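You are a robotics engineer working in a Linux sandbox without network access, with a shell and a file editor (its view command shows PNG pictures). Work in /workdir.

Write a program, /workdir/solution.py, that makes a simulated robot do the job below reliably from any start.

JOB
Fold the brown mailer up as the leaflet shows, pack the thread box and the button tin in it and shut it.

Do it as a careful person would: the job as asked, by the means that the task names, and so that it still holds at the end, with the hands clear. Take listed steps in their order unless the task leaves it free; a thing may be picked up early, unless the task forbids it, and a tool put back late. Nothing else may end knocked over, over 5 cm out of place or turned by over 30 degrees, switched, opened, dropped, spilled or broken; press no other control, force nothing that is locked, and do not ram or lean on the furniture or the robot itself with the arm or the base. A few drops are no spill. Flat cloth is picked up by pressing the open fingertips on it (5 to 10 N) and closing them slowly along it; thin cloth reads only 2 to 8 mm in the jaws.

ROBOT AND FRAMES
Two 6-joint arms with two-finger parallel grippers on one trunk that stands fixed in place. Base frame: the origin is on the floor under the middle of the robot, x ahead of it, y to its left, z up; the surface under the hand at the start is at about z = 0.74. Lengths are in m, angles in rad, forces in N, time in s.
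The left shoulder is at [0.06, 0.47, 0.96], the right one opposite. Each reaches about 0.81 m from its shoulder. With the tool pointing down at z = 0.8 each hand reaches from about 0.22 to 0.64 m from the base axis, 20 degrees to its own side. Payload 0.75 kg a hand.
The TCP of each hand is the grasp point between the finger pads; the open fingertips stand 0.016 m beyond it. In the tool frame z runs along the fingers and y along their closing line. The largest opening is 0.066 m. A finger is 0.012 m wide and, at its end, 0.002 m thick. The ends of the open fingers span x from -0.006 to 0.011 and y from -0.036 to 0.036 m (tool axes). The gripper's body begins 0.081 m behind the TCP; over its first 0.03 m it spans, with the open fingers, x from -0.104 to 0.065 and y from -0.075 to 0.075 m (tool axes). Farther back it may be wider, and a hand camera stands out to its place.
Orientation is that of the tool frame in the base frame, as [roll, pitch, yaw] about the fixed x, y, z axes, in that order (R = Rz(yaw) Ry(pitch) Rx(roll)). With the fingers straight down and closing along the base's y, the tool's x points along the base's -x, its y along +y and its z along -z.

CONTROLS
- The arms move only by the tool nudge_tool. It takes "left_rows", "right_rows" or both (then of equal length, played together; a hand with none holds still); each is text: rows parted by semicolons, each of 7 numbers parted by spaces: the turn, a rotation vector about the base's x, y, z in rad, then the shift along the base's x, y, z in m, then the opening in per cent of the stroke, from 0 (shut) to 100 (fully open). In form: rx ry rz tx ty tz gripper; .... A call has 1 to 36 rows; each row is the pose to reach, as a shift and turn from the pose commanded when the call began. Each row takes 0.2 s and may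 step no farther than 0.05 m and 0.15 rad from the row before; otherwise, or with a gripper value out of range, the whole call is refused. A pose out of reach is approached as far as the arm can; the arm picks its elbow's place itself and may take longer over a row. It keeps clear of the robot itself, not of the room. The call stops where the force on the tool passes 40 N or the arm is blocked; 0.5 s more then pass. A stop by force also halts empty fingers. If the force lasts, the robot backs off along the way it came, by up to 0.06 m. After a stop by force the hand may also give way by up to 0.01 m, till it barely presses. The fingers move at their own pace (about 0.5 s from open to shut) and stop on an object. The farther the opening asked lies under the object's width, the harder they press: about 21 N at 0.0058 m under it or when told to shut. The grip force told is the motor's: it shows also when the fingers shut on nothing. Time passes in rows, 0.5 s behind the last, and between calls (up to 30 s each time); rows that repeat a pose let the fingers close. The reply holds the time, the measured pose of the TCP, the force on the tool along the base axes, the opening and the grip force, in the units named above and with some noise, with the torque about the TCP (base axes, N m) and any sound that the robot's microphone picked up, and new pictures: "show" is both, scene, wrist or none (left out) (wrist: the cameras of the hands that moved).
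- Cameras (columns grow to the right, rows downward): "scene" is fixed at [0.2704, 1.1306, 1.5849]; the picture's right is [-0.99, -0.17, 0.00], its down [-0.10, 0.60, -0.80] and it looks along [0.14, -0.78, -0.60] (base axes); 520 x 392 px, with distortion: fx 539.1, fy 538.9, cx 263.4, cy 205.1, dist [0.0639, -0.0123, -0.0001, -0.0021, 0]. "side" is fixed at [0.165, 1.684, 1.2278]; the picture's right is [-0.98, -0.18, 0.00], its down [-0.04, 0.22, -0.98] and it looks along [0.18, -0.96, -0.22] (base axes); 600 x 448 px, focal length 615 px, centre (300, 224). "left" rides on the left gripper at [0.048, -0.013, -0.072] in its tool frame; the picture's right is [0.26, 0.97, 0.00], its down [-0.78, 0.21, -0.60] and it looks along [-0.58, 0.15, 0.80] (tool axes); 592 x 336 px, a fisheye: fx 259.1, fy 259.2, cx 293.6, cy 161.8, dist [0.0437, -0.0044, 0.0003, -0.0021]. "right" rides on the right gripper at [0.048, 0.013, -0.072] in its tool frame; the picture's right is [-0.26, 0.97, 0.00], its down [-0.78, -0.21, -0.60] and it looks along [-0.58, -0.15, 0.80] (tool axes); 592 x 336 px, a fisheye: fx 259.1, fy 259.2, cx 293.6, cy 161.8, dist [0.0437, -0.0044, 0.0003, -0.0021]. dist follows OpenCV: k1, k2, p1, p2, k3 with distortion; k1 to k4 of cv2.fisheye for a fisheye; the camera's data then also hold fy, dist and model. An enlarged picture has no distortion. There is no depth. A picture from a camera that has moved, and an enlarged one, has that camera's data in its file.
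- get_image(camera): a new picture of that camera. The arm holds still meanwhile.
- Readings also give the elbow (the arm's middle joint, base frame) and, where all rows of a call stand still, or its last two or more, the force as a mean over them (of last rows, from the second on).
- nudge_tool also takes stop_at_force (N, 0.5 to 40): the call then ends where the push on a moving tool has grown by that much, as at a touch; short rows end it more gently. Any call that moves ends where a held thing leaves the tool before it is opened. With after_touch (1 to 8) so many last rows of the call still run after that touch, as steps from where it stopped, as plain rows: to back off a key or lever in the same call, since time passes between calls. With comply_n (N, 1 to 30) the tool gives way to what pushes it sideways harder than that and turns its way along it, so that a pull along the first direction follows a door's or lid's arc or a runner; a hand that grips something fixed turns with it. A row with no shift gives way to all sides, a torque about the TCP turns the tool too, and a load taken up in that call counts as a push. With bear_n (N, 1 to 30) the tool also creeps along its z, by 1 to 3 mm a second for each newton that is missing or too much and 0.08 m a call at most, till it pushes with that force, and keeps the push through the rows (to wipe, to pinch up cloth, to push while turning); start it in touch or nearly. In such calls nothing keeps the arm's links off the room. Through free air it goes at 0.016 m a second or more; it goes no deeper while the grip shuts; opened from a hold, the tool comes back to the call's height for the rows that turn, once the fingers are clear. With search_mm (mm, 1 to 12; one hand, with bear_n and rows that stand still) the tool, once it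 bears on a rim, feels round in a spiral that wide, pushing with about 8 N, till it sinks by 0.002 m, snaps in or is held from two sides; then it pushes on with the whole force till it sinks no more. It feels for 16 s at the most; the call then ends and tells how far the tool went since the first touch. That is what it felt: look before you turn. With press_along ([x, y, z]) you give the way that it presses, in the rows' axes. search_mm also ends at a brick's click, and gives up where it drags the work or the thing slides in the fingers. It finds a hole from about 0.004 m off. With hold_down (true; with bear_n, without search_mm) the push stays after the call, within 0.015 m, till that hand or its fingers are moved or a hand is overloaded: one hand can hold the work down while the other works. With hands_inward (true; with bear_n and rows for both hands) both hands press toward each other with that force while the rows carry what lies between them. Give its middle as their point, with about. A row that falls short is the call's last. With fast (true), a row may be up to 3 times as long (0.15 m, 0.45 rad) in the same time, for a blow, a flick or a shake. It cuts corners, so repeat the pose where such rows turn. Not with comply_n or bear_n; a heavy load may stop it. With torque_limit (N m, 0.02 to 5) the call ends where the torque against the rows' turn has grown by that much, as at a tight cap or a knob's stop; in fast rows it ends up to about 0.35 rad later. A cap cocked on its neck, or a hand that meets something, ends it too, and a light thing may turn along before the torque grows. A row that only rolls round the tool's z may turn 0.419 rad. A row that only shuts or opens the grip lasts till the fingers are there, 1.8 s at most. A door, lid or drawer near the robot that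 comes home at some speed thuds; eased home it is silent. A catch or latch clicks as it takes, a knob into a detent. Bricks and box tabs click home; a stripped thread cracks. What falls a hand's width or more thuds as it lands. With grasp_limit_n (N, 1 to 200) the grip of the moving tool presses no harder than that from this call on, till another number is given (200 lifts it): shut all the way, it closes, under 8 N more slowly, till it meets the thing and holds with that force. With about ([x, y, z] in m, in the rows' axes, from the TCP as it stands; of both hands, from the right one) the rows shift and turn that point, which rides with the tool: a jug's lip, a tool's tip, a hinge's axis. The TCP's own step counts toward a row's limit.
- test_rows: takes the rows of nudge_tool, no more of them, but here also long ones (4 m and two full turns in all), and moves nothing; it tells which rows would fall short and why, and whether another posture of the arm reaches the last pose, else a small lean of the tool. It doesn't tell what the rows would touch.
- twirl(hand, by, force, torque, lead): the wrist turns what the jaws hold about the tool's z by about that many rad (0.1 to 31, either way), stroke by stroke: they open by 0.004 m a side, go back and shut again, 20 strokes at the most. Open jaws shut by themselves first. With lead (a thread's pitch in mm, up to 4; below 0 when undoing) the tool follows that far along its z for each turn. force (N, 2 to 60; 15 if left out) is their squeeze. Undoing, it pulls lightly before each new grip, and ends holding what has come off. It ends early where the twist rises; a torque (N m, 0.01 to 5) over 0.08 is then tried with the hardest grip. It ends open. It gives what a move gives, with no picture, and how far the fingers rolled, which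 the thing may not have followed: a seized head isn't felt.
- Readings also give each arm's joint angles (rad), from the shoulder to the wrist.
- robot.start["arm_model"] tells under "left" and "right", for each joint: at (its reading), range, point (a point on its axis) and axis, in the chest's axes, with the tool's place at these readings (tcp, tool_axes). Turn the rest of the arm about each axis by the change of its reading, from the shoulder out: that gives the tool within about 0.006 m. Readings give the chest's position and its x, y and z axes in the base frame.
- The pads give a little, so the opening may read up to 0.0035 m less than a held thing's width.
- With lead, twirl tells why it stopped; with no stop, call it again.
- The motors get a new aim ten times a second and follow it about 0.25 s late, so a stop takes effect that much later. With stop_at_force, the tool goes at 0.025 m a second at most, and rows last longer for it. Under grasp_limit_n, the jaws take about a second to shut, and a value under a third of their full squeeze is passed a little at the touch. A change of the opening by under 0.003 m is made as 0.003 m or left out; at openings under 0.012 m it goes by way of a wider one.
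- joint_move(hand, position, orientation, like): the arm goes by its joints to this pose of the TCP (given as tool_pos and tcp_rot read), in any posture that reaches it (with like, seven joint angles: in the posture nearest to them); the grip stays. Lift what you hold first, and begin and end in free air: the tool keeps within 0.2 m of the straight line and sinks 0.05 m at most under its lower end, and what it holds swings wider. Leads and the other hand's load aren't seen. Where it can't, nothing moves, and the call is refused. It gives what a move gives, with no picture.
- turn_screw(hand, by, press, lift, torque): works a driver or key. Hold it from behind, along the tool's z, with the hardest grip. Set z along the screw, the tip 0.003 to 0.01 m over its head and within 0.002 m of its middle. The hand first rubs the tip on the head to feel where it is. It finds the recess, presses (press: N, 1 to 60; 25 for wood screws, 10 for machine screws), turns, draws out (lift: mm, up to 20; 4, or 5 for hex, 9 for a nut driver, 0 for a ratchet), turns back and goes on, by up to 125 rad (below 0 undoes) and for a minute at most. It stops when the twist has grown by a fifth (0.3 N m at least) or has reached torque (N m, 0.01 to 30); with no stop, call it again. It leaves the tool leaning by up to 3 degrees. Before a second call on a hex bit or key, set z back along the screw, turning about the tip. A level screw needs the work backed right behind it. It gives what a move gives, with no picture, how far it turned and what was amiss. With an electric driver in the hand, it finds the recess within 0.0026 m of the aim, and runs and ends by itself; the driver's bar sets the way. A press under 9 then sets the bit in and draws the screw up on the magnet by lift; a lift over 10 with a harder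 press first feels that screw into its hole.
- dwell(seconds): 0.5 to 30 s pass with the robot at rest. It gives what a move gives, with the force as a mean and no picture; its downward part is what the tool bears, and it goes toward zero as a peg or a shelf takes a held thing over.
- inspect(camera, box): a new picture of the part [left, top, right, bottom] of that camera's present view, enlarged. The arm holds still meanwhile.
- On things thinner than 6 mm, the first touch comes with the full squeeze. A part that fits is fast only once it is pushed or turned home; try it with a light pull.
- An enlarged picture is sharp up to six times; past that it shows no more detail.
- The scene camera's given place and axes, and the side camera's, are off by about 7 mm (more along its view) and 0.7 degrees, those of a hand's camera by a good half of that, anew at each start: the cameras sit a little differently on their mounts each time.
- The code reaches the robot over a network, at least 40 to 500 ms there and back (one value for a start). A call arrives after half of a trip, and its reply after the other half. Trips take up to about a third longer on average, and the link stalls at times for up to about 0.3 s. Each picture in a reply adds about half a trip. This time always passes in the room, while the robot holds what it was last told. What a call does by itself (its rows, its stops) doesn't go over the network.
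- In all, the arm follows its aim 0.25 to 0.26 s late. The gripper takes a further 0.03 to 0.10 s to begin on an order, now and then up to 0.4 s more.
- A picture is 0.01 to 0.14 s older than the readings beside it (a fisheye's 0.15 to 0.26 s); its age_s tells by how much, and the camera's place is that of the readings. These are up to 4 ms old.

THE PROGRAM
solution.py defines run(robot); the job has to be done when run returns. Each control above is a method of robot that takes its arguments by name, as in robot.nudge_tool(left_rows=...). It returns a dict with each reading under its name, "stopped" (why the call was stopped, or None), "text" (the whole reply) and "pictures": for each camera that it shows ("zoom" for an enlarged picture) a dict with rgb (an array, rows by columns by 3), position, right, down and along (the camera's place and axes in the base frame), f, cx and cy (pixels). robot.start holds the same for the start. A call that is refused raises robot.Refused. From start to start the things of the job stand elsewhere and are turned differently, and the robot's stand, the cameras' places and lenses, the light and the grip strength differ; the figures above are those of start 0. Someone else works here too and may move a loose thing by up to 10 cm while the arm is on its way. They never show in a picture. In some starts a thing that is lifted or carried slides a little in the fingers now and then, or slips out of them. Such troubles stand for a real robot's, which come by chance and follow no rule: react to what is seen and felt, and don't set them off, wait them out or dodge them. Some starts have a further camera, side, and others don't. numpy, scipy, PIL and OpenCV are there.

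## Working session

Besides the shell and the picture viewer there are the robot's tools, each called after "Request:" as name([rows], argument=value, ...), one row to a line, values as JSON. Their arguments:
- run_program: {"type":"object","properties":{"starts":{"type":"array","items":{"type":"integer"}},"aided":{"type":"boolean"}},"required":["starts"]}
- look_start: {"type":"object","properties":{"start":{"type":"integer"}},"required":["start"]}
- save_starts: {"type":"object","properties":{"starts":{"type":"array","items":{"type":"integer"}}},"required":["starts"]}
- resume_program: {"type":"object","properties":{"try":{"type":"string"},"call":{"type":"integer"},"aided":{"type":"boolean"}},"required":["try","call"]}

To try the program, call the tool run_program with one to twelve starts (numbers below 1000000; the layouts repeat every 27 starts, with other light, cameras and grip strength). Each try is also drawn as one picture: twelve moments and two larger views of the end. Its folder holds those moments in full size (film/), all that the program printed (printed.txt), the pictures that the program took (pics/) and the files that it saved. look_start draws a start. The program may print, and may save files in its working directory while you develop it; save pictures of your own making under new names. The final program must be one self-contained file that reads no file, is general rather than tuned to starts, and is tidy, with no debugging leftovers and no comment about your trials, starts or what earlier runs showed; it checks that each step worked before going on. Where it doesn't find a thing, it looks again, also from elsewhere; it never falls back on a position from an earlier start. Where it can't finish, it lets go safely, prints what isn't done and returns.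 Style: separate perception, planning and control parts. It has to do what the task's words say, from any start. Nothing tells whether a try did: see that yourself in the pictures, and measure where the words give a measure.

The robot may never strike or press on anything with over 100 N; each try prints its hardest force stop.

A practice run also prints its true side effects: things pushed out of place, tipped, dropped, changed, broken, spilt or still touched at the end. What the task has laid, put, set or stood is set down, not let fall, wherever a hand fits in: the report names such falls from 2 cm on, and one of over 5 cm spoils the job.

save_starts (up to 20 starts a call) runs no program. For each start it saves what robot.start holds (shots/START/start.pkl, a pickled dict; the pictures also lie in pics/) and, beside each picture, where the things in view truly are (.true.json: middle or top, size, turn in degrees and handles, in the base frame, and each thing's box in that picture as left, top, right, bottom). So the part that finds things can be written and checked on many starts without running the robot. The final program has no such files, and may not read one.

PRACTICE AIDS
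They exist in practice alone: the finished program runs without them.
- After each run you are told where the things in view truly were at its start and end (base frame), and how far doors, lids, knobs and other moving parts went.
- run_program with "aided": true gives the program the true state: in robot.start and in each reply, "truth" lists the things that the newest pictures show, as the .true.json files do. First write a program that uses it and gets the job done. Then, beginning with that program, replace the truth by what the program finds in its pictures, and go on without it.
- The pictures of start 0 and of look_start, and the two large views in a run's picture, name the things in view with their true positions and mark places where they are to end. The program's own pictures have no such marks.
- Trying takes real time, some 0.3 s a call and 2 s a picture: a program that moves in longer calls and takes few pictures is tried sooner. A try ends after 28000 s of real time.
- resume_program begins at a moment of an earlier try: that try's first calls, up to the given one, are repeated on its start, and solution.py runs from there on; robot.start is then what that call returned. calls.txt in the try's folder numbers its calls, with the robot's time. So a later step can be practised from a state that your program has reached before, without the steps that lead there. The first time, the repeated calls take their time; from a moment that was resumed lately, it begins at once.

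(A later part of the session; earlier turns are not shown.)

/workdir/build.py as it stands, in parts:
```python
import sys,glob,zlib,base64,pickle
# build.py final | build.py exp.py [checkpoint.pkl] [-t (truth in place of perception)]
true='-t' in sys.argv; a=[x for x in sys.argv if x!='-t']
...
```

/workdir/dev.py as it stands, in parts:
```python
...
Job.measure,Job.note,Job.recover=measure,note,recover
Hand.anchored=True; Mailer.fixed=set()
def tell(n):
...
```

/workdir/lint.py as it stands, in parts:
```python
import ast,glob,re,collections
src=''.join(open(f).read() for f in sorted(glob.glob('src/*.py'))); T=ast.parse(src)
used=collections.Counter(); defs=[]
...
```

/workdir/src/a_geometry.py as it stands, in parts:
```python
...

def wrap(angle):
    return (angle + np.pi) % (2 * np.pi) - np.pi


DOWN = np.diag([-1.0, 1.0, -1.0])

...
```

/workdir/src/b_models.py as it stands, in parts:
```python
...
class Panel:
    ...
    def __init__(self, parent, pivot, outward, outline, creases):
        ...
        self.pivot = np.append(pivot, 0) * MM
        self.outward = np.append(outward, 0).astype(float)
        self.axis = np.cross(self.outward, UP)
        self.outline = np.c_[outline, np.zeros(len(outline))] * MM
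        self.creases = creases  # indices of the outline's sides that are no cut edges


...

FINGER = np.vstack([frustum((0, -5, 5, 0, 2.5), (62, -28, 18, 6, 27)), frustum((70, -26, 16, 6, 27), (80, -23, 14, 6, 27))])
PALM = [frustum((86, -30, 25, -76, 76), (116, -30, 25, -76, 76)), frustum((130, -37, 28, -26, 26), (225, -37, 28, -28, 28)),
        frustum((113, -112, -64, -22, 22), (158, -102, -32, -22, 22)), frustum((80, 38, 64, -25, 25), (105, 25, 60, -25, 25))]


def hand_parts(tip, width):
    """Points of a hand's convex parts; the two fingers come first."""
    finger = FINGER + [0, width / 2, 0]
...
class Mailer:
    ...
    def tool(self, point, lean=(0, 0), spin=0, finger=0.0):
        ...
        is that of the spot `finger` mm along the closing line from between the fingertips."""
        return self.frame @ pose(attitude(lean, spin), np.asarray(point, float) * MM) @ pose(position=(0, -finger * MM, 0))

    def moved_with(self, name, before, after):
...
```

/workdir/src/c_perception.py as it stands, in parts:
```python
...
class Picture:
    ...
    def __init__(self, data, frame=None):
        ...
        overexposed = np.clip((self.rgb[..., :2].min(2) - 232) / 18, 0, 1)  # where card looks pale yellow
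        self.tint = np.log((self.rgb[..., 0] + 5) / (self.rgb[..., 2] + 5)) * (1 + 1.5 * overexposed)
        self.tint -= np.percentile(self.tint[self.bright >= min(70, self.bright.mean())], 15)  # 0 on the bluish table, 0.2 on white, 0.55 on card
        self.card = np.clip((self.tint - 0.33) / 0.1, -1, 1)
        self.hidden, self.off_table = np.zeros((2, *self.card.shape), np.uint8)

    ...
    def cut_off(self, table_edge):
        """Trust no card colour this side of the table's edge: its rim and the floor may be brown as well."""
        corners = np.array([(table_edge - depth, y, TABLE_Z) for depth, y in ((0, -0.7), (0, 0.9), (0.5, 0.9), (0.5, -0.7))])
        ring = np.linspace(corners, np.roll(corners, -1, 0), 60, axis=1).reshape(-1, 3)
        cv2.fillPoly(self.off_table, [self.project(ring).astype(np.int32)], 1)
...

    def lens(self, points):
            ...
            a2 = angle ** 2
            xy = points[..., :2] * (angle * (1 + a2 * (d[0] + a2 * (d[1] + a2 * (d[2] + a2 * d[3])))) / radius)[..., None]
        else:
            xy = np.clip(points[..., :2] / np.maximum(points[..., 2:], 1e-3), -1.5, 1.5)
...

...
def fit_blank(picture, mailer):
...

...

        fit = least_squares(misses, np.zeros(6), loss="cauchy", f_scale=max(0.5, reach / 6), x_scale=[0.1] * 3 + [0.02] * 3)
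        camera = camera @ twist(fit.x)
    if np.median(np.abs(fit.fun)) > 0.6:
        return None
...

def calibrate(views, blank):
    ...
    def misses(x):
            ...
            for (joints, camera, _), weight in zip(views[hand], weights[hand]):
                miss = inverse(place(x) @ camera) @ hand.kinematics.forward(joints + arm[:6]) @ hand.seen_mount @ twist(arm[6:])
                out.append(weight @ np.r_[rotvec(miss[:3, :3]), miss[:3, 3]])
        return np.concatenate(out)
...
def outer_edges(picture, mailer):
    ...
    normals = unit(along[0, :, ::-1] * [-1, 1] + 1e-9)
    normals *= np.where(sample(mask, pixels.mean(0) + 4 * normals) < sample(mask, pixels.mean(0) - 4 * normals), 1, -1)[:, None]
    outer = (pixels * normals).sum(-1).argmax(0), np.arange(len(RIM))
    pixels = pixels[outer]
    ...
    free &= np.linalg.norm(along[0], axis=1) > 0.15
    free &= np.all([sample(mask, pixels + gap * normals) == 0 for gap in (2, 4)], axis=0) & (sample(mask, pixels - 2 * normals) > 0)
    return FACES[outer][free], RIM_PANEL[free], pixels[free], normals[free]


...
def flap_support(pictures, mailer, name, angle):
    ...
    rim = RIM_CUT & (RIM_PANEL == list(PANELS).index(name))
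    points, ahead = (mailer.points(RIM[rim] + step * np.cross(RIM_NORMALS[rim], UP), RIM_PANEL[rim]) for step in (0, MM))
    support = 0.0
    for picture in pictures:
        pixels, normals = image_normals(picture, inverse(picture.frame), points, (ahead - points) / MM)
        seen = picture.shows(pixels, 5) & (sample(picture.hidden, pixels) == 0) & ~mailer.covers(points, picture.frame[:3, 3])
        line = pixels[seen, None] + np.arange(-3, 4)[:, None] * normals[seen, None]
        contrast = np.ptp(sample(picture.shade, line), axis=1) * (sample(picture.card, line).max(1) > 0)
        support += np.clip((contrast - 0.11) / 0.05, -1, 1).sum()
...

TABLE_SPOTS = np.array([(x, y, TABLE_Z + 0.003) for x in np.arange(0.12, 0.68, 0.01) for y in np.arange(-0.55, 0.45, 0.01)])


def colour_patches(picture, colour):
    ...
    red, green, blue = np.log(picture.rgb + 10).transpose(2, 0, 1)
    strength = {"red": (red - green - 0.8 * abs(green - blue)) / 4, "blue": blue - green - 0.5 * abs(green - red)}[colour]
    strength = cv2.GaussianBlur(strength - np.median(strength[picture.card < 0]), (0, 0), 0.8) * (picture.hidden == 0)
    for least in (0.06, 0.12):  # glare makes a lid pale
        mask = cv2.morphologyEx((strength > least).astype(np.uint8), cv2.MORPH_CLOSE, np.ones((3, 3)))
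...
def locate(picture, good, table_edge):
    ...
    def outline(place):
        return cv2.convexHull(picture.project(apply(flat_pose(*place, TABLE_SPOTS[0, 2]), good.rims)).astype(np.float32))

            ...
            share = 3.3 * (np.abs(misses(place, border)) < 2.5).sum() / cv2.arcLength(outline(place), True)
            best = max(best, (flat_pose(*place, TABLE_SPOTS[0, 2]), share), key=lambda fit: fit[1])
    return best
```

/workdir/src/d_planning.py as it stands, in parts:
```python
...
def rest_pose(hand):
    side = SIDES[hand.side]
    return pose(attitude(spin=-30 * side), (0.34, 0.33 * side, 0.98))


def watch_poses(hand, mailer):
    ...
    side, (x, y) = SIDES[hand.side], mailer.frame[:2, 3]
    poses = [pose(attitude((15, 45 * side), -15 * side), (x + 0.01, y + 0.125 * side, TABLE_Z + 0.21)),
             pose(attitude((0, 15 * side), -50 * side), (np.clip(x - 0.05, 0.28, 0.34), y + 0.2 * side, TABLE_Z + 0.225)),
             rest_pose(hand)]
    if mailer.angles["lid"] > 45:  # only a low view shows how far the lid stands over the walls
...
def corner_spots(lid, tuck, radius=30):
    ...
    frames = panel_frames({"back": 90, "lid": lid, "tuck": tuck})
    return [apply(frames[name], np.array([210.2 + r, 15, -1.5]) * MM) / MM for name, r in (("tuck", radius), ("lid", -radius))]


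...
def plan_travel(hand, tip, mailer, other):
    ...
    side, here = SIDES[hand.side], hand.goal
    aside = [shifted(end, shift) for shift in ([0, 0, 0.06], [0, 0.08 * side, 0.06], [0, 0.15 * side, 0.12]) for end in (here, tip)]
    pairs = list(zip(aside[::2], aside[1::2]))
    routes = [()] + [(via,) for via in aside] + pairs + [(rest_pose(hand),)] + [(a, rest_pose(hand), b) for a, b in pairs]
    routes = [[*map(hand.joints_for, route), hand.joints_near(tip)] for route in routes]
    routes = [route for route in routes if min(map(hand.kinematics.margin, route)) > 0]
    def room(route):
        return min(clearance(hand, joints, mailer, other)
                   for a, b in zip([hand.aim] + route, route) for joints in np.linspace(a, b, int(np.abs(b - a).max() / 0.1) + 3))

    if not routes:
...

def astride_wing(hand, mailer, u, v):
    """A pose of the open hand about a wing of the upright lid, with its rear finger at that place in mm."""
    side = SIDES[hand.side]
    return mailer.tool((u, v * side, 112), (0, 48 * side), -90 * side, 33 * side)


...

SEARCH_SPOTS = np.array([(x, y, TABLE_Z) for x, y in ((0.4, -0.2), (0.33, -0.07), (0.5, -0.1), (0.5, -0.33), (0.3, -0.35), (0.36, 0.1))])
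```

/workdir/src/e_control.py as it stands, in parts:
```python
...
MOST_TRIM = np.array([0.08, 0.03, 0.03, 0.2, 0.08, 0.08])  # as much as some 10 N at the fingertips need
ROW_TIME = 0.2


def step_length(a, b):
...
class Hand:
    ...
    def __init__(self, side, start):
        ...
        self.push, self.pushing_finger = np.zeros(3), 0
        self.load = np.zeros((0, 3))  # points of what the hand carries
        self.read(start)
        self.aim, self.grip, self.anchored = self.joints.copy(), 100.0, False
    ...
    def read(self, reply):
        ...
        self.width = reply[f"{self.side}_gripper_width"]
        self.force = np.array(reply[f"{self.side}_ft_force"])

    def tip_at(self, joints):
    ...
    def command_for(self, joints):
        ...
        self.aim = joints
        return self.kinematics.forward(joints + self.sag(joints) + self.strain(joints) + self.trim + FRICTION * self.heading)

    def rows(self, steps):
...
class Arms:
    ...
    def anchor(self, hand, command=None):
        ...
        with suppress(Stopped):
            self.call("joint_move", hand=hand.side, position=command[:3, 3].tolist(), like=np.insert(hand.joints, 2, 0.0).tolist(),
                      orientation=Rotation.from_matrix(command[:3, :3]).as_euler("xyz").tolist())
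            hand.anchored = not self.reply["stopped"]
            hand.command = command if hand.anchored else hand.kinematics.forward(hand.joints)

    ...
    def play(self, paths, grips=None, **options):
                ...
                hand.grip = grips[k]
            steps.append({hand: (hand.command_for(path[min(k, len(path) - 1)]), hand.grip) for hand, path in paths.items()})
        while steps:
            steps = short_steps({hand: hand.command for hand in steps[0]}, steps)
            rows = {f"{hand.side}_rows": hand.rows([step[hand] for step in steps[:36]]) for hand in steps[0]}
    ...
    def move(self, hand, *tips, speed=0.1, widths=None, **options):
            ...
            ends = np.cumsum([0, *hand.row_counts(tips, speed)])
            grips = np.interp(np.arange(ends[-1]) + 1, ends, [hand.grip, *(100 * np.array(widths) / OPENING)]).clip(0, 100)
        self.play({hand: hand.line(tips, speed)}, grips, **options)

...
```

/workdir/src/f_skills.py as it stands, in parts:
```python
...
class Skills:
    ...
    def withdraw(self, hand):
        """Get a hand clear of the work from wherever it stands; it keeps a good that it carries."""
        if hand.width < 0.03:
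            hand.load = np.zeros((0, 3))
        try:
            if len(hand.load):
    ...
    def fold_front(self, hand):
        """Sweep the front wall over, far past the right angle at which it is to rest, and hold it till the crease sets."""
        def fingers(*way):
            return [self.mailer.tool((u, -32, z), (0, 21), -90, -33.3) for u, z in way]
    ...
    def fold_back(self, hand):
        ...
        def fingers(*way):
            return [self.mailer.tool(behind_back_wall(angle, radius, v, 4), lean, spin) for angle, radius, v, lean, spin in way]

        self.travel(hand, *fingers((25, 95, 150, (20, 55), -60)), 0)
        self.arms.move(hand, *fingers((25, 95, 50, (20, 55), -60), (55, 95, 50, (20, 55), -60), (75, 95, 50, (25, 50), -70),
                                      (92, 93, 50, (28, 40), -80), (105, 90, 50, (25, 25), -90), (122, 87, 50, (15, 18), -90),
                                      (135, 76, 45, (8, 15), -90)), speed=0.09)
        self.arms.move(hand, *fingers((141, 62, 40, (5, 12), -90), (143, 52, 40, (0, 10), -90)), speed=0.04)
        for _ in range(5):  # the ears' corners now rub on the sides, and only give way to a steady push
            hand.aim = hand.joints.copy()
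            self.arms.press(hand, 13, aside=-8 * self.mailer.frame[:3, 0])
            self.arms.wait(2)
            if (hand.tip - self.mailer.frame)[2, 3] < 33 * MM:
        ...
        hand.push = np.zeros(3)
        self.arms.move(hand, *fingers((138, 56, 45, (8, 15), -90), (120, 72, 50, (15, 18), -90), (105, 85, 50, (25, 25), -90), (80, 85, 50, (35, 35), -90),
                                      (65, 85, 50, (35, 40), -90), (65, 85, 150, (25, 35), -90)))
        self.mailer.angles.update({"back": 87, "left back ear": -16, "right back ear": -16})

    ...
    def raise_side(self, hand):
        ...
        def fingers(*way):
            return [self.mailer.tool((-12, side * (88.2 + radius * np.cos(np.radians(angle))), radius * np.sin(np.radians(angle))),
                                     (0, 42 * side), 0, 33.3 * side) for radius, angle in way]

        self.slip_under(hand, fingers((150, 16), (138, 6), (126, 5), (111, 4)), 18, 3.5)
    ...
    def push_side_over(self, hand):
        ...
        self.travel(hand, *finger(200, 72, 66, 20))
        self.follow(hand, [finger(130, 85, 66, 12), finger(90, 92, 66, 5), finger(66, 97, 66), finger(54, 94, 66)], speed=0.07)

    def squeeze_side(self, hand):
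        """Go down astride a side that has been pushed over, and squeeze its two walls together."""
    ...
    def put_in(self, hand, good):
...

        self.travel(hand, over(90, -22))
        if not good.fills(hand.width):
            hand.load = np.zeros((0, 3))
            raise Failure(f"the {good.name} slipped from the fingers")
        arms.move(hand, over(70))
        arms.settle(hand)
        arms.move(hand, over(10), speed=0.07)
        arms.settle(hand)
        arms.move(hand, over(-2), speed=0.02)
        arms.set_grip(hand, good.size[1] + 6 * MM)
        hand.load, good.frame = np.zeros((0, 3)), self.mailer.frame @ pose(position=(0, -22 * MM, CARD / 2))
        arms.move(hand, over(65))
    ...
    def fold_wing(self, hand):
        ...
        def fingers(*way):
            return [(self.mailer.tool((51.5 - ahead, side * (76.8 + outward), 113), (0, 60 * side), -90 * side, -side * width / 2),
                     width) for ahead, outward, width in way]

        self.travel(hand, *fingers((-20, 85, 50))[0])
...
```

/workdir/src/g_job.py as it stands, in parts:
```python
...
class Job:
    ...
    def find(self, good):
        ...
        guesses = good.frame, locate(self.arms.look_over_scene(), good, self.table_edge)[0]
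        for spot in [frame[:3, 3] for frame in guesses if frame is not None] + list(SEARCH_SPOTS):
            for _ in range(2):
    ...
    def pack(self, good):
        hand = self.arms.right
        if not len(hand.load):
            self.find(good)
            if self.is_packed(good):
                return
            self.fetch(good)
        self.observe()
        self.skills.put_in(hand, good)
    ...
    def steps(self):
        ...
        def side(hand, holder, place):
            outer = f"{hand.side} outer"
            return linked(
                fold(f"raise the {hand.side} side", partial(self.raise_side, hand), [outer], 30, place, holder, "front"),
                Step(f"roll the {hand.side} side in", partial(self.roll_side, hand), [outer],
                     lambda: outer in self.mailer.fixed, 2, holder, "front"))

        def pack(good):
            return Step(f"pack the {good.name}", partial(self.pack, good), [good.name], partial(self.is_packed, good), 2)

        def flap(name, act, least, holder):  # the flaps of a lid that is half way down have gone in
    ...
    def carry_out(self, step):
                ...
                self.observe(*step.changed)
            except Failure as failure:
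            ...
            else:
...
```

```bash
cd /workdir && cp -r src src_bak13b && python3 - <<'EOF'
from ed import sub
sub('src/a_geometry.py','''def wrap(angle):
    return (angle + np.pi) % (2 * np.pi) - np.pi


''','')
sub('src/b_models.py',
'''        self.outward = np.append(outward, 0).astype(float)
        self.axis = np.cross(self.outward, UP)
''','''        self.axis = np.cross(np.append(outward, 0), UP)
''',
'''FINGER = np.vstack([frustum((0, -5, 5, 0, 2.5), (62, -28, 18, 6, 27)), frustum((70, -26, 16, 6, 27), (80, -23, 14, 6, 27))])
PALM = [frustum((86, -30, 25, -76, 76), (116, -30, 25, -76, 76)), frustum((130, -37, 28, -26, 26), (225, -37, 28, -28, 28)),
        frustum((113, -112, -64, -22, 22), (158, -102, -32, -22, 22)), frustum((80, 38, 64, -25, 25), (105, 25, 60, -25, 25))]
''','''FINGER = np.vstack([frustum((0, -5, 5, 0, 2.5), (62, -28, 18, 6, 27)),
                    frustum((70, -26, 16, 6, 27), (80, -23, 14, 6, 27))])
PALM = [frustum((86, -30, 25, -76, 76), (116, -30, 25, -76, 76)),  # the fingers' rail
        frustum((130, -37, 28, -26, 26), (225, -37, 28, -28, 28)),  # the wrist
        frustum((113, -112, -64, -22, 22), (158, -102, -32, -22, 22)),  # what stands out opposite the camera
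        frustum((80, 38, 64, -25, 25), (105, 25, 60, -25, 25))]  # the camera
''',
'''        return self.frame @ pose(attitude(lean, spin), np.asarray(point, float) * MM) @ pose(position=(0, -finger * MM, 0))
''','''        spot = pose(attitude(lean, spin), np.asarray(point, float) * MM)
        return self.frame @ spot @ pose(position=(0, -finger * MM, 0))
''')
sub('src/c_perception.py',
'''        self.tint = np.log((self.rgb[..., 0] + 5) / (self.rgb[..., 2] + 5)) * (1 + 1.5 * overexposed)
        self.tint -= np.percentile(self.tint[self.bright >= min(70, self.bright.mean())], 15)  # 0 on the bluish table, 0.2 on white, 0.55 on card
''','''        # The tint is 0 on the bluish table, about 0.2 on white and 0.55 on card.
        self.tint = np.log((self.rgb[..., 0] + 5) / (self.rgb[..., 2] + 5)) * (1 + 1.5 * overexposed)
        self.tint -= np.percentile(self.tint[self.bright >= min(70, self.bright.mean())], 15)
''',
'''        corners = np.array([(table_edge - depth, y, TABLE_Z) for depth, y in ((0, -0.7), (0, 0.9), (0.5, 0.9), (0.5, -0.7))])
''','''        corners = np.array([(0, -0.7, 0), (0, 0.9, 0), (-0.5, 0.9, 0), (-0.5, -0.7, 0)]) + (table_edge, 0, TABLE_Z)
''',
'''            xy = points[..., :2] * (angle * (1 + a2 * (d[0] + a2 * (d[1] + a2 * (d[2] + a2 * d[3])))) / radius)[..., None]
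''','''            bent = angle * (1 + a2 * (d[0] + a2 * (d[1] + a2 * (d[2] + a2 * d[3]))))
            xy = points[..., :2] * (bent / radius)[..., None]
''',
'''        fit = least_squares(misses, np.zeros(6), loss="cauchy", f_scale=max(0.5, reach / 6), x_scale=[0.1] * 3 + [0.02] * 3)
''','''        fit = least_squares(misses, np.zeros(6), loss="cauchy", f_scale=max(0.5, reach / 6),
                            x_scale=[0.1] * 3 + [0.02] * 3)
''',
'''                miss = inverse(place(x) @ camera) @ hand.kinematics.forward(joints + arm[:6]) @ hand.seen_mount @ twist(arm[6:])
''','''                tool = hand.kinematics.forward(joints + arm[:6])
                miss = inverse(place(x) @ camera) @ tool @ hand.seen_mount @ twist(arm[6:])
''',
'''    normals *= np.where(sample(mask, pixels.mean(0) + 4 * normals) < sample(mask, pixels.mean(0) - 4 * normals), 1, -1)[:, None]
''','''    ahead, behind = (sample(mask, pixels.mean(0) + gap * normals) for gap in (4, -4))
    normals *= np.where(ahead < behind, 1, -1)[:, None]
''',
'''    free &= np.all([sample(mask, pixels + gap * normals) == 0 for gap in (2, 4)], axis=0) & (sample(mask, pixels - 2 * normals) > 0)
''','''    free &= np.all([sample(mask, pixels + gap * normals) == 0 for gap in (2, 4)], axis=0)
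    free &= sample(mask, pixels - 2 * normals) > 0
''',
'''    points, ahead = (mailer.points(RIM[rim] + step * np.cross(RIM_NORMALS[rim], UP), RIM_PANEL[rim]) for step in (0, MM))
''','''    tangents = np.cross(RIM_NORMALS[rim], UP)
    points, ahead = (mailer.points(RIM[rim] + step * tangents, RIM_PANEL[rim]) for step in (0, MM))
''',
'''        seen = picture.shows(pixels, 5) & (sample(picture.hidden, pixels) == 0) & ~mailer.covers(points, picture.frame[:3, 3])
''','''        seen = picture.shows(pixels, 5) & (sample(picture.hidden, pixels) == 0)
        seen &= ~mailer.covers(points, picture.frame[:3, 3])
''',
'''TABLE_SPOTS = np.array([(x, y, TABLE_Z + 0.003) for x in np.arange(0.12, 0.68, 0.01) for y in np.arange(-0.55, 0.45, 0.01)])
''','''GOODS_Z = TABLE_Z + 0.003  # goods stand on the tray or on the mailer's floor
TABLE_SPOTS = np.array([(x, y, GOODS_Z) for x in np.arange(0.12, 0.68, 0.01) for y in np.arange(-0.55, 0.45, 0.01)])
''',
'''    strength = {"red": (red - green - 0.8 * abs(green - blue)) / 4, "blue": blue - green - 0.5 * abs(green - red)}[colour]
''','''    strength = {"red": (red - green - 0.8 * abs(green - blue)) / 4,
                "blue": blue - green - 0.5 * abs(green - red)}[colour]
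''',
'flat_pose(*place, TABLE_SPOTS[0, 2]), good.rims','flat_pose(*place, GOODS_Z), good.rims',
'flat_pose(*place, TABLE_SPOTS[0, 2]), share','flat_pose(*place, GOODS_Z), share')
sub('src/d_planning.py',
'''    poses = [pose(attitude((15, 45 * side), -15 * side), (x + 0.01, y + 0.125 * side, TABLE_Z + 0.21)),
             pose(attitude((0, 15 * side), -50 * side), (np.clip(x - 0.05, 0.28, 0.34), y + 0.2 * side, TABLE_Z + 0.225)),
''','''    nearer = np.clip(x - 0.05, 0.28, 0.34)
    poses = [pose(attitude((15, 45 * side), -15 * side), (x + 0.01, y + 0.125 * side, TABLE_Z + 0.21)),
             pose(attitude((0, 15 * side), -50 * side), (nearer, y + 0.2 * side, TABLE_Z + 0.225)),
''',
'''    side = SIDES[hand.side]
    return mailer.tool((-51.5 - 48 / np.tan(np.radians(angle)), 28 * side, 42), (0, 38 if side > 0 else -45), -90 * side)
''','''    side, u = SIDES[hand.side], -51.5 - 48 / np.tan(np.radians(angle))
    return mailer.tool((u, 28 * side, 42), (0, 38 if side > 0 else -45), -90 * side)
''',
'''    return [apply(frames[name], np.array([210.2 + r, 15, -1.5]) * MM) / MM for name, r in (("tuck", radius), ("lid", -radius))]
''','''    return [apply(frames[name], np.array([210.2 + beyond, 15, -1.5]) * MM) / MM
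            for name, beyond in (("tuck", radius), ("lid", -radius))]
''',
'''    aside = [shifted(end, shift) for shift in ([0, 0, 0.06], [0, 0.08 * side, 0.06], [0, 0.15 * side, 0.12]) for end in (here, tip)]
    pairs = list(zip(aside[::2], aside[1::2]))
    routes = [()] + [(via,) for via in aside] + pairs + [(rest_pose(hand),)] + [(a, rest_pose(hand), b) for a, b in pairs]
''','''    shifts, rest = ([0, 0, 0.06], [0, 0.08 * side, 0.06], [0, 0.15 * side, 0.12]), rest_pose(hand)
    pairs = [(shifted(here, shift), shifted(tip, shift)) for shift in shifts]
    routes = [(), *((via,) for pair in pairs for via in pair), *pairs, (rest,), *((a, rest, b) for a, b in pairs)]
''',
'''        return min(clearance(hand, joints, mailer, other)
                   for a, b in zip([hand.aim] + route, route) for joints in np.linspace(a, b, int(np.abs(b - a).max() / 0.1) + 3))
''','''        return min(clearance(hand, joints, mailer, other) for a, b in zip([hand.aim] + route, route)
                   for joints in np.linspace(a, b, int(np.abs(b - a).max() / 0.1) + 3))
''',
'''spin)



def astride_wing''','''spin)


def astride_wing''',
'''SEARCH_SPOTS = np.array([(x, y, TABLE_Z) for x, y in ((0.4, -0.2), (0.33, -0.07), (0.5, -0.1), (0.5, -0.33), (0.3, -0.35), (0.36, 0.1))])
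''','''def search_spots(mailer):
    """Spots to look at for a lost good: a grid over the right hand's reach, from its middle out, then the mailer."""
    grid = [np.array([x, y, TABLE_Z]) for y in (-0.21, -0.07, -0.35) for x in (0.33, 0.48)]
    return grid + [mailer.frame[:3, 3]]
''')
sub('src/e_control.py',
'''        return self.kinematics.forward(joints + self.sag(joints) + self.strain(joints) + self.trim + FRICTION * self.heading)
''','''        lead = self.sag(joints) + self.strain(joints) + self.trim + FRICTION * self.heading
        return self.kinematics.forward(joints + lead)
''',
'''            self.call("joint_move", hand=hand.side, position=command[:3, 3].tolist(), like=np.insert(hand.joints, 2, 0.0).tolist(),
                      orientation=Rotation.from_matrix(command[:3, :3]).as_euler("xyz").tolist())
''','''            self.call("joint_move", hand=hand.side, position=command[:3, 3].tolist(),
                      orientation=Rotation.from_matrix(command[:3, :3]).as_euler("xyz").tolist(),
                      like=np.insert(hand.joints, 2, 0.0).tolist())
''',
'''            steps.append({hand: (hand.command_for(path[min(k, len(path) - 1)]), hand.grip) for hand, path in paths.items()})
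''','''            steps.append({hand: (hand.command_for(path[min(k, len(path) - 1)]), hand.grip)
                          for hand, path in paths.items()})
''',
'''            grips = np.interp(np.arange(ends[-1]) + 1, ends, [hand.grip, *(100 * np.array(widths) / OPENING)]).clip(0, 100)
''','''            at_ends = [hand.grip, *(100 * np.array(widths) / OPENING)]
            grips = np.interp(np.arange(ends[-1]) + 1, ends, at_ends).clip(0, 100)
''')
sub('src/f_skills.py',
'''        """Sweep the front wall over, far past the right angle at which it is to rest, and hold it till the crease sets."""
''','''        """Sweep the front wall far past the right angle at which it is to rest, and hold it till the crease sets."""
''',
'''            return [self.mailer.tool(behind_back_wall(angle, radius, v, 4), lean, spin) for angle, radius, v, lean, spin in way]

        self.travel(hand, *fingers((25, 95, 150, (20, 55), -60)), 0)
        self.arms.move(hand, *fingers((25, 95, 50, (20, 55), -60), (55, 95, 50, (20, 55), -60), (75, 95, 50, (25, 50), -70),
                                      (92, 93, 50, (28, 40), -80), (105, 90, 50, (25, 25), -90), (122, 87, 50, (15, 18), -90),
                                      (135, 76, 45, (8, 15), -90)), speed=0.09)
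''','''            return [self.mailer.tool(behind_back_wall(angle, radius, v, 4), lean, spin)
                    for angle, radius, v, lean, spin in way]

        over = fingers((25, 95, 50, (20, 55), -60), (55, 95, 50, (20, 55), -60), (75, 95, 50, (25, 50), -70),
                       (92, 93, 50, (28, 40), -80), (105, 90, 50, (25, 25), -90), (122, 87, 50, (15, 18), -90),
                       (135, 76, 45, (8, 15), -90))
        away = fingers((138, 56, 45, (8, 15), -90), (120, 72, 50, (15, 18), -90), (105, 85, 50, (25, 25), -90),
                       (80, 85, 50, (35, 35), -90), (65, 85, 50, (35, 40), -90), (65, 85, 150, (25, 35), -90))
        self.travel(hand, *fingers((25, 95, 150, (20, 55), -60)), 0)
        self.arms.move(hand, *over, speed=0.09)
''',
'''        self.arms.move(hand, *fingers((138, 56, 45, (8, 15), -90), (120, 72, 50, (15, 18), -90), (105, 85, 50, (25, 25), -90), (80, 85, 50, (35, 35), -90),
                                      (65, 85, 50, (35, 40), -90), (65, 85, 150, (25, 35), -90)))
''','''        self.arms.move(hand, *away)
''',
'''            return [self.mailer.tool((-12, side * (88.2 + radius * np.cos(np.radians(angle))), radius * np.sin(np.radians(angle))),
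                                     (0, 42 * side), 0, 33.3 * side) for radius, angle in way]
''','''            spots = [radius * np.array([np.cos(np.radians(angle)), np.sin(np.radians(angle))]) for radius, angle in way]
            return [self.mailer.tool((-12, side * (88.2 + out), z), (0, 42 * side), 0, 33.3 * side) for out, z in spots]
''',
'''        self.follow(hand, [finger(130, 85, 66, 12), finger(90, 92, 66, 5), finger(66, 97, 66), finger(54, 94, 66)], speed=0.07)
''','''        self.follow(hand, [finger(130, 85, 66, 12), finger(90, 92, 66, 5), finger(66, 97, 66), finger(54, 94, 66)],
                    speed=0.07)
''',
'''            return [(self.mailer.tool((51.5 - ahead, side * (76.8 + outward), 113), (0, 60 * side), -90 * side, -side * width / 2),
                     width) for ahead, outward, width in way]
''','''            return [(self.mailer.tool((51.5 - ahead, side * (76.8 + outward), 113), (0, 60 * side), -90 * side,
                                      -side * width / 2), width) for ahead, outward, width in way]
''',
'''        self.travel(hand, over(90, -22))
        if not good.fills(hand.width):
            hand.load = np.zeros((0, 3))
            raise Failure(f"the {good.name} slipped from the fingers")
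        arms.move(hand, over(70))
        arms.settle(hand)
        arms.move(hand, over(10), speed=0.07)
        arms.settle(hand)
''','''        def check_grip():
            if not good.fills(hand.width):
                hand.load = np.zeros((0, 3))
                raise Failure(f"the {good.name} slipped from the fingers")

        self.travel(hand, over(90, -22))
        check_grip()
        for rise, speed in ((70, 0.1), (10, 0.07)):
            arms.move(hand, over(rise), speed=speed)
            arms.settle(hand)
            check_grip()
''')
sub('src/g_job.py','list(SEARCH_SPOTS)','search_spots(self.mailer)',
'''            outer = f"{hand.side} outer"
            return linked(
                fold(f"raise the {hand.side} side", partial(self.raise_side, hand), [outer], 30, place, holder, "front"),
                Step(f"roll the {hand.side} side in", partial(self.roll_side, hand), [outer],
                     lambda: outer in self.mailer.fixed, 2, holder, "front"))
''','''            outer = f"{hand.side} outer"
            return linked(fold(f"raise the {hand.side} side", partial(self.raise_side, hand), [outer],
                               30, place, holder, "front"),
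                          Step(f"roll the {hand.side} side in", partial(self.roll_side, hand), [outer],
                               lambda: outer in self.mailer.fixed, 2, holder, "front"))
''',
'''            return Step(f"pack the {good.name}", partial(self.pack, good), [good.name], partial(self.is_packed, good), 2)
''','''            return Step(f"pack the {good.name}", partial(self.pack, good), [good.name], lambda: self.is_packed(good), 2)
''',
'''    except Failure as failure:
        print(f"Stopped, because {failure}. Not done: {'; '.join(step.purpose for step in steps)}.")
''','''    except Exception as trouble:  # whatever went wrong, the hands have to let go
        print(f"Stopped: {trouble}. Not done: {'; '.join(step.purpose for step in steps)}.")
''')
sub('build.py',"src=''.join(open(f).read() for f in sorted(glob.glob('src/*.py')))","src='\\n\\n\\n'.join(open(f).read().strip('\\n') for f in sorted(glob.glob('src/*.py')))+'\\n'")
EOF
grep -n "outward\b" *.py | grep -v solution.py | grep "\.outward" | head -3; python3 lint.py; timeout 550 python3 dry.py 26 4 2>&1 | grep -E "done|FAIL|Error" | cut -c1-200
```

```text
unused [('run', 2072), ('hold_flat', 1328), ('hold_floor', 1331), ('hold_front', 1334), ('hold_side', 1339), ('hold_ear', 1344)]
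triple blank []
26 done 722 s
4 done 694 s
```

```bash
cd /workdir && python3 - <<'EOF'
from ed import sub
sub('src/e_control.py','''        self.force = np.array(reply[f"{self.side}_ft_force"])
''','''        if self.width < 0.03:  # narrower than any good
            self.load = NO_LOAD
''','''        self.load = np.zeros((0, 3))  # points of what the hand carries
''','''        self.load = NO_LOAD  # points of what the hand carries
''','''ROW_TIME = 0.2
''','''ROW_TIME = 0.2
NO_LOAD = np.zeros((0, 3))
''')
sub('src/f_skills.py','''        if hand.width < 0.03:
            hand.load = np.zeros((0, 3))
        try:''','''        try:''',
'''            if not good.fills(hand.width):
                hand.load = np.zeros((0, 3))
                raise Failure(f"the {good.name} slipped from the fingers")

        self.travel(hand, over(90, -22))
''','''            if not len(hand.load):
                raise Failure(f"the {good.name} slipped from the fingers")

        check_grip()
        self.travel(hand, over(90, -22))
''',
'''        hand.load = np.zeros((0, 3))
        self.arms.set_grip(hand, OPENING)''','''        hand.load = NO_LOAD
        self.arms.set_grip(hand, OPENING)''',
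'''hand.load, good.frame = np.zeros((0, 3)), self''','''hand.load, good.frame = NO_LOAD, self''')
sub('dev.py','Hand.anchored=True;','''read0=Hand.read
def read(s,r): read0(s,r); s.force=np.array(r[s.side+'_ft_force'])
Hand.read=read
Hand.anchored=True;''')
EOF
grep -n "force\b" src/*.py | grep -E "hand\.force|\.force" ; cat load.py; python3 lint.py; timeout 550 python3 dry.py 26 2>&1 | grep -E "done|FAIL|Error" | cut -c1-200; echo "def experiment(job): go(job)" > exp.py; python3 build.py exp.py
```

```text
import glob,pickle
exec(''.join(open(f).read() for f in sorted(glob.glob('/workdir/src/*.py'))))
STATE=''; TRUE=False
exec(open('/workdir/dev.py').read())
from tools import load as loadpic, sheet
def shot(s): return pickle.load(open(f'/workdir/shots/{s}/start.pkl','rb'))
def shot_truth(s):
    th={}
    for f in glob.glob(f'/workdir/shots/{s}/pics/*.true.json'):
        for t in json.load(open(f))['things']: th[t['name']]=t
    return th
unused [('run', 2072), ('hold_flat', 1330), ('hold_floor', 1333), ('hold_front', 1336), ('hold_side', 1341), ('hold_ear', 1346)]
triple blank []
26 done 722 s
```

Request:
run_program(starts=[108,109,111,113,115,116,119,120,122,128,131,134], aided=true)

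```text
start 108: the program ran to its end; ended at 979 s after 473 calls; force stops 0; side effects: none; picture: runs/076_start108/film.png
truly, at the start (base frame, m): brown mailer middle [0.354, 0.161, 0.741], turned -71.0 degrees; thread box middle [0.363, -0.202, 0.753], turned 123.0 degrees; brown mailer inside top [0.357, 0.162, 0.743], turned -71.0 degrees; button tin middle [0.431, -0.151, 0.752], turned 137.0 degrees; brown mailer left outer wall middle [0.316, 0.273, 0.741], turned to -0.0 degrees (shut 90.0, open 0.0); brown mailer right front ear middle [0.313, 0.034, 0.741], turned to -0.0 degrees (shut 90.0, open 0.0); brown mailer left back ear middle [0.394, 0.288, 0.741], turned to 0.0 degrees (shut 90.0, open 0.0); brown mailer back wall middle [0.43, 0.187, 0.741], turned to -0.0 degrees (shut 90.0, open 0.0); brown mailer left wall top middle [0.305, 0.304, 0.741], turned to -0.0 degrees (shut 90.0, open 0.0); goods tray middle [0.395, -0.178, 0.746], turned 127.0 degrees; brown mailer left front ear middle [0.244, 0.237, 0.741], turned to -0.0 degrees (shut 90.0, open 0.0); brown mailer right inner wall middle [0.412, -0.012, 0.741], turned to -0.0 degrees (shut 90.0, open 0.0); brown mailer front wall middle [0.277, 0.135, 0.741], turned to 0.0 degrees (shut 90.0, open 0.0); brown mailer right wall top middle [0.402, 0.018, 0.741], turned to -0.0 degrees (shut 90.0, open 0.0); brown mailer left inner wall middle [0.295, 0.334, 0.741], turned to -0.0 degrees (shut 90.0, open 0.0); brown mailer right outer wall middle [0.391, 0.049, 0.741], turned to -0.0 degrees (shut 90.0, open 0.0)
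truly, at the end (base frame, m): brown mailer middle [0.348, 0.084, 0.741], turned -87.0 degrees; thread box middle [0.352, 0.131, 0.752], turned 174.0 degrees; brown mailer inside top [0.352, 0.084, 0.743], turned -87.0 degrees; button tin middle [0.351, 0.062, 0.751], turned 137.0 degrees; brown mailer left wall top middle [0.344, 0.169, 0.8], turned to 93.7 degrees (shut 90.0, open 0.0); brown mailer left outer wall middle [0.344, 0.172, 0.771], turned to 89.5 degrees (shut 90.0, open 0.0); brown mailer left lid wing middle [0.345, 0.161, 0.777], turned to 89.0 degrees (shut 90.0, open 0.0); brown mailer left back ear middle [0.372, 0.17, 0.769], turned to 89.5 degrees (shut 90.0, open 0.0); brown mailer left inner wall middle [0.344, 0.165, 0.771], turned to 85.6 degrees (shut 90.0, open 0.0); brown mailer left front ear middle [0.314, 0.167, 0.77], turned to 89.4 degrees (shut 90.0, open 0.0); goods tray middle [0.395, -0.178, 0.746], turned 127.0 degrees; brown mailer lid middle [0.348, 0.084, 0.798], turned to 91.4 degrees (shut 90.0, open 0.0); brown mailer back wall middle [0.399, 0.087, 0.771], turned to 91.3 degrees (shut 90.0, open 0.0); brown mailer tuck flap middle [0.299, 0.081, 0.77], turned to 88.2 degrees (shut 90.0, open 0.0); brown mailer front wall middle [0.296, 0.081, 0.771], turned to 89.1 degrees (shut 90.0, open 0.0); brown mailer right wall top middle [0.353, -0.001, 0.8], turned to 93.8 degrees (shut 90.0, open 0.0)
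truly, parts that move: brown mailer left outer wall turns from 90 (shut) to 0 (open) degrees: -0 at the start, -0 to 90.5 on the way, 89.5 at the end; brown mailer right front ear turns from 90 (shut) to 0 (open) degrees: -0 at the start, -17.8 to 147 on the way, 89.4 at the end; brown mailer left back ear turns from 90 (shut) to 0 (open) degrees: 0 at the start, -32.6 to 156.2 on the way, 89.5 at the end; brown mailer back wall turns from 90 (shut) to 0 (open) degrees: -0 at the start, -0 to 149.5 on the way, 91.3 at the end; brown mailer left wall top turns from 90 (shut) to 0 (open) degrees: -0 at the start, -0 to 97.9 on the way, 93.7 at the end; brown mailer left front ear turns from 90 (shut) to 0 (open) degrees: -0 at the start, -17.8 to 163.1 on the way, 89.4 at the end; brown mailer right inner wall turns from 90 (shut) to 0 (open) degrees: -0 at the start, -0 to 110.5 on the way, 85.5 at the end; brown mailer front wall turns from 90 (shut) to 0 (open) degrees: 0 at the start, 0 to 144.5 on the way, 89.1 at the end
step 20 DONE

start 109: the program ran to its end; ended at 1183 s after 560 calls; force stops 1, the hardest at 43 N; side effects: none; picture: runs/076_start109/film.png
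truly, at the start (base frame, m): brown mailer middle [0.313, 0.189, 0.741], turned -86.0 degrees; thread box middle [0.367, -0.094, 0.753], turned -76.0 degrees; brown mailer inside top [0.317, 0.19, 0.743], turned -86.0 degrees; button tin middle [0.286, -0.119, 0.752], turned -62.0 degrees; goods tray middle [0.329, -0.106, 0.746], turned -72.0 degrees; brown mailer right inner wall middle [0.327, 0.007, 0.741], turned to -0.0 degrees (shut 90.0, open 0.0); brown mailer right wall top middle [0.325, 0.039, 0.741], turned to -0.0 degrees (shut 90.0, open 0.0); brown mailer right outer wall middle [0.322, 0.072, 0.741], turned to -0.0 degrees (shut 90.0, open 0.0); brown mailer right back ear middle [0.401, 0.088, 0.741], turned to 0.0 degrees (shut 90.0, open 0.0); brown mailer right front ear middle [0.242, 0.076, 0.741], turned to -0.0 degrees (shut 90.0, open 0.0); brown mailer left outer wall middle [0.304, 0.307, 0.741], turned to -0.0 degrees (shut 90.0, open 0.0); brown mailer right lid wing middle [0.481, 0.103, 0.741], turned to 0.0 degrees (shut 90.0, open 0.0); brown mailer left back ear middle [0.384, 0.303, 0.741], turned to 0.0 degrees (shut 90.0, open 0.0); brown mailer left wall top middle [0.301, 0.34, 0.741], turned to -0.0 degrees (shut 90.0, open 0.0); brown mailer back wall middle [0.394, 0.196, 0.741], turned to -0.0 degrees (shut 90.0, open 0.0); brown mailer left front ear middle [0.225, 0.29, 0.741], turned to -0.0 degrees (shut 90.0, open 0.0)
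truly, at the end (base frame, m): brown mailer middle [0.352, 0.092, 0.741], turned -94.0 degrees; thread box middle [0.361, 0.14, 0.752], turned 165.0 degrees; brown mailer inside top [0.356, 0.092, 0.743], turned -94.0 degrees; button tin middle [0.35, 0.072, 0.751], turned -153.0 degrees; brown mailer right lid wing middle [0.396, -0.009, 0.851], turned to -1.0 degrees (shut 90.0, open 0.0); brown mailer left lid wing middle [0.399, 0.185, 0.85], turned to 26.8 degrees (shut 90.0, open 0.0); brown mailer right wall top middle [0.346, 0.007, 0.801], turned to 83.2 degrees (shut 90.0, open 0.0); brown mailer left wall top middle [0.357, 0.177, 0.801], turned to 90.4 degrees (shut 90.0, open 0.0); brown mailer tuck flap middle [0.401, 0.089, 0.926], turned to 0.0 degrees (shut 90.0, open 0.0); goods tray middle [0.329, -0.106, 0.746], turned -72.0 degrees; brown mailer left front ear middle [0.328, 0.179, 0.77], turned to 89.4 degrees (shut 90.0, open 0.0); brown mailer right outer wall middle [0.346, 0.004, 0.771], turned to 89.6 degrees (shut 90.0, open 0.0); brown mailer right front ear middle [0.317, 0.009, 0.77], turned to 89.4 degrees (shut 90.0, open 0.0); brown mailer left outer wall middle [0.358, 0.181, 0.771], turned to 89.5 degrees (shut 90.0, open 0.0); brown mailer right inner wall middle [0.346, 0.011, 0.773], turned to 96.0 degrees (shut 90.0, open 0.0); brown mailer left inner wall middle [0.357, 0.173, 0.772], turned to 88.9 degrees (shut 90.0, open 0.0)
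truly, parts that move: brown mailer right inner wall turns from 90 (shut) to 0 (open) degrees: -0 at the start, -0 to 110.7 on the way, 96 at the end; brown mailer right wall top turns from 90 (shut) to 0 (open) degrees: -0 at the start, -0 to 97.6 on the way, 83.2 at the end; brown mailer right outer wall turns from 90 (shut) to 0 (open) degrees: -0 at the start, -0 to 90.4 on the way, 89.6 at the end; brown mailer right back ear turns from 90 (shut) to 0 (open) degrees: 0 at the start, -40.7 to 154.5 on the way, 89.4 at the end; brown mailer right front ear turns from 90 (shut) to 0 (open) degrees: -0 at the start, -24.4 to 144.9 on the way, 89.4 at the end; brown mailer left outer wall turns from 90 (shut) to 0 (open) degrees: -0 at the start, -0 to 90.4 on the way, 89.5 at the end; brown mailer right lid wing turns from 90 (shut) to 0 (open) degrees: 0 at the start, -1.1 to 1.4 on the way, -1 at the end; brown mailer left back ear turns from 90 (shut) to 0 (open) degrees: 0 at the start, -40.7 to 156.4 on the way, 89.4 at the end
step 15 FAILURE Failure it did not hold experiment:2220 go:2212 carry_out:2061

start 111: the program ran to its end; ended at 1122 s after 490 calls; force stops 0; side effects: none; picture: runs/076_start111/film.png
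truly, at the start (base frame, m): brown mailer middle [0.373, 0.159, 0.741], turned -85.0 degrees; thread box middle [0.475, -0.242, 0.753], turned 131.0 degrees; brown mailer inside top [0.377, 0.16, 0.743], turned -85.0 degrees; button tin middle [0.535, -0.183, 0.752], turned 145.0 degrees; brown mailer front wall middle [0.292, 0.152, 0.741], turned to 0.0 degrees (shut 90.0, open 0.0); brown mailer right front ear middle [0.304, 0.045, 0.741], turned to -0.0 degrees (shut 90.0, open 0.0); brown mailer right outer wall middle [0.384, 0.042, 0.741], turned to -0.0 degrees (shut 90.0, open 0.0); brown mailer right inner wall middle [0.39, -0.023, 0.741], turned to -0.0 degrees (shut 90.0, open 0.0); brown mailer back wall middle [0.454, 0.167, 0.741], turned to -0.0 degrees (shut 90.0, open 0.0); brown mailer right wall top middle [0.387, 0.009, 0.741], turned to -0.0 degrees (shut 90.0, open 0.0); brown mailer left front ear middle [0.284, 0.259, 0.741], turned to -0.0 degrees (shut 90.0, open 0.0); brown mailer left outer wall middle [0.362, 0.277, 0.741], turned to -0.0 degrees (shut 90.0, open 0.0); brown mailer right back ear middle [0.462, 0.06, 0.741], turned to 0.0 degrees (shut 90.0, open 0.0); brown mailer left wall top middle [0.359, 0.31, 0.741], turned to -0.0 degrees (shut 90.0, open 0.0); brown mailer left back ear middle [0.442, 0.274, 0.741], turned to 0.0 degrees (shut 90.0, open 0.0); brown mailer lid middle [0.533, 0.174, 0.741], turned to -0.0 degrees (shut 90.0, open 0.0)
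truly, at the end (base frame, m): brown mailer middle [0.324, 0.084, 0.741], turned -84.0 degrees; thread box middle [0.325, 0.13, 0.752], turned 176.0 degrees; brown mailer inside top [0.328, 0.084, 0.743], turned -84.0 degrees; button tin middle [0.328, 0.059, 0.751], turned 144.0 degrees; brown mailer left wall top middle [0.315, 0.168, 0.8], turned to 92.6 degrees (shut 90.0, open 0.0); brown mailer left outer wall middle [0.315, 0.172, 0.771], turned to 89.5 degrees (shut 90.0, open 0.0); brown mailer left back ear middle [0.343, 0.171, 0.769], turned to 89.5 degrees (shut 90.0, open 0.0); brown mailer left lid wing middle [0.317, 0.161, 0.777], turned to 89.0 degrees (shut 90.0, open 0.0); brown mailer left inner wall middle [0.315, 0.165, 0.772], turned to 86.7 degrees (shut 90.0, open 0.0); brown mailer left front ear middle [0.286, 0.165, 0.77], turned to 89.4 degrees (shut 90.0, open 0.0); brown mailer lid middle [0.325, 0.084, 0.798], turned to 91.3 degrees (shut 90.0, open 0.0); goods tray middle [0.503, -0.214, 0.746], turned 135.0 degrees; brown mailer back wall middle [0.375, 0.089, 0.771], turned to 91.2 degrees (shut 90.0, open 0.0); brown mailer tuck flap middle [0.276, 0.078, 0.77], turned to 88.2 degrees (shut 90.0, open 0.0); brown mailer front wall middle [0.273, 0.078, 0.771], turned to 89.2 degrees (shut 90.0, open 0.0); brown mailer right wall top middle [0.333, -0.001, 0.8], turned to 93.7 degrees (shut 90.0, open 0.0)
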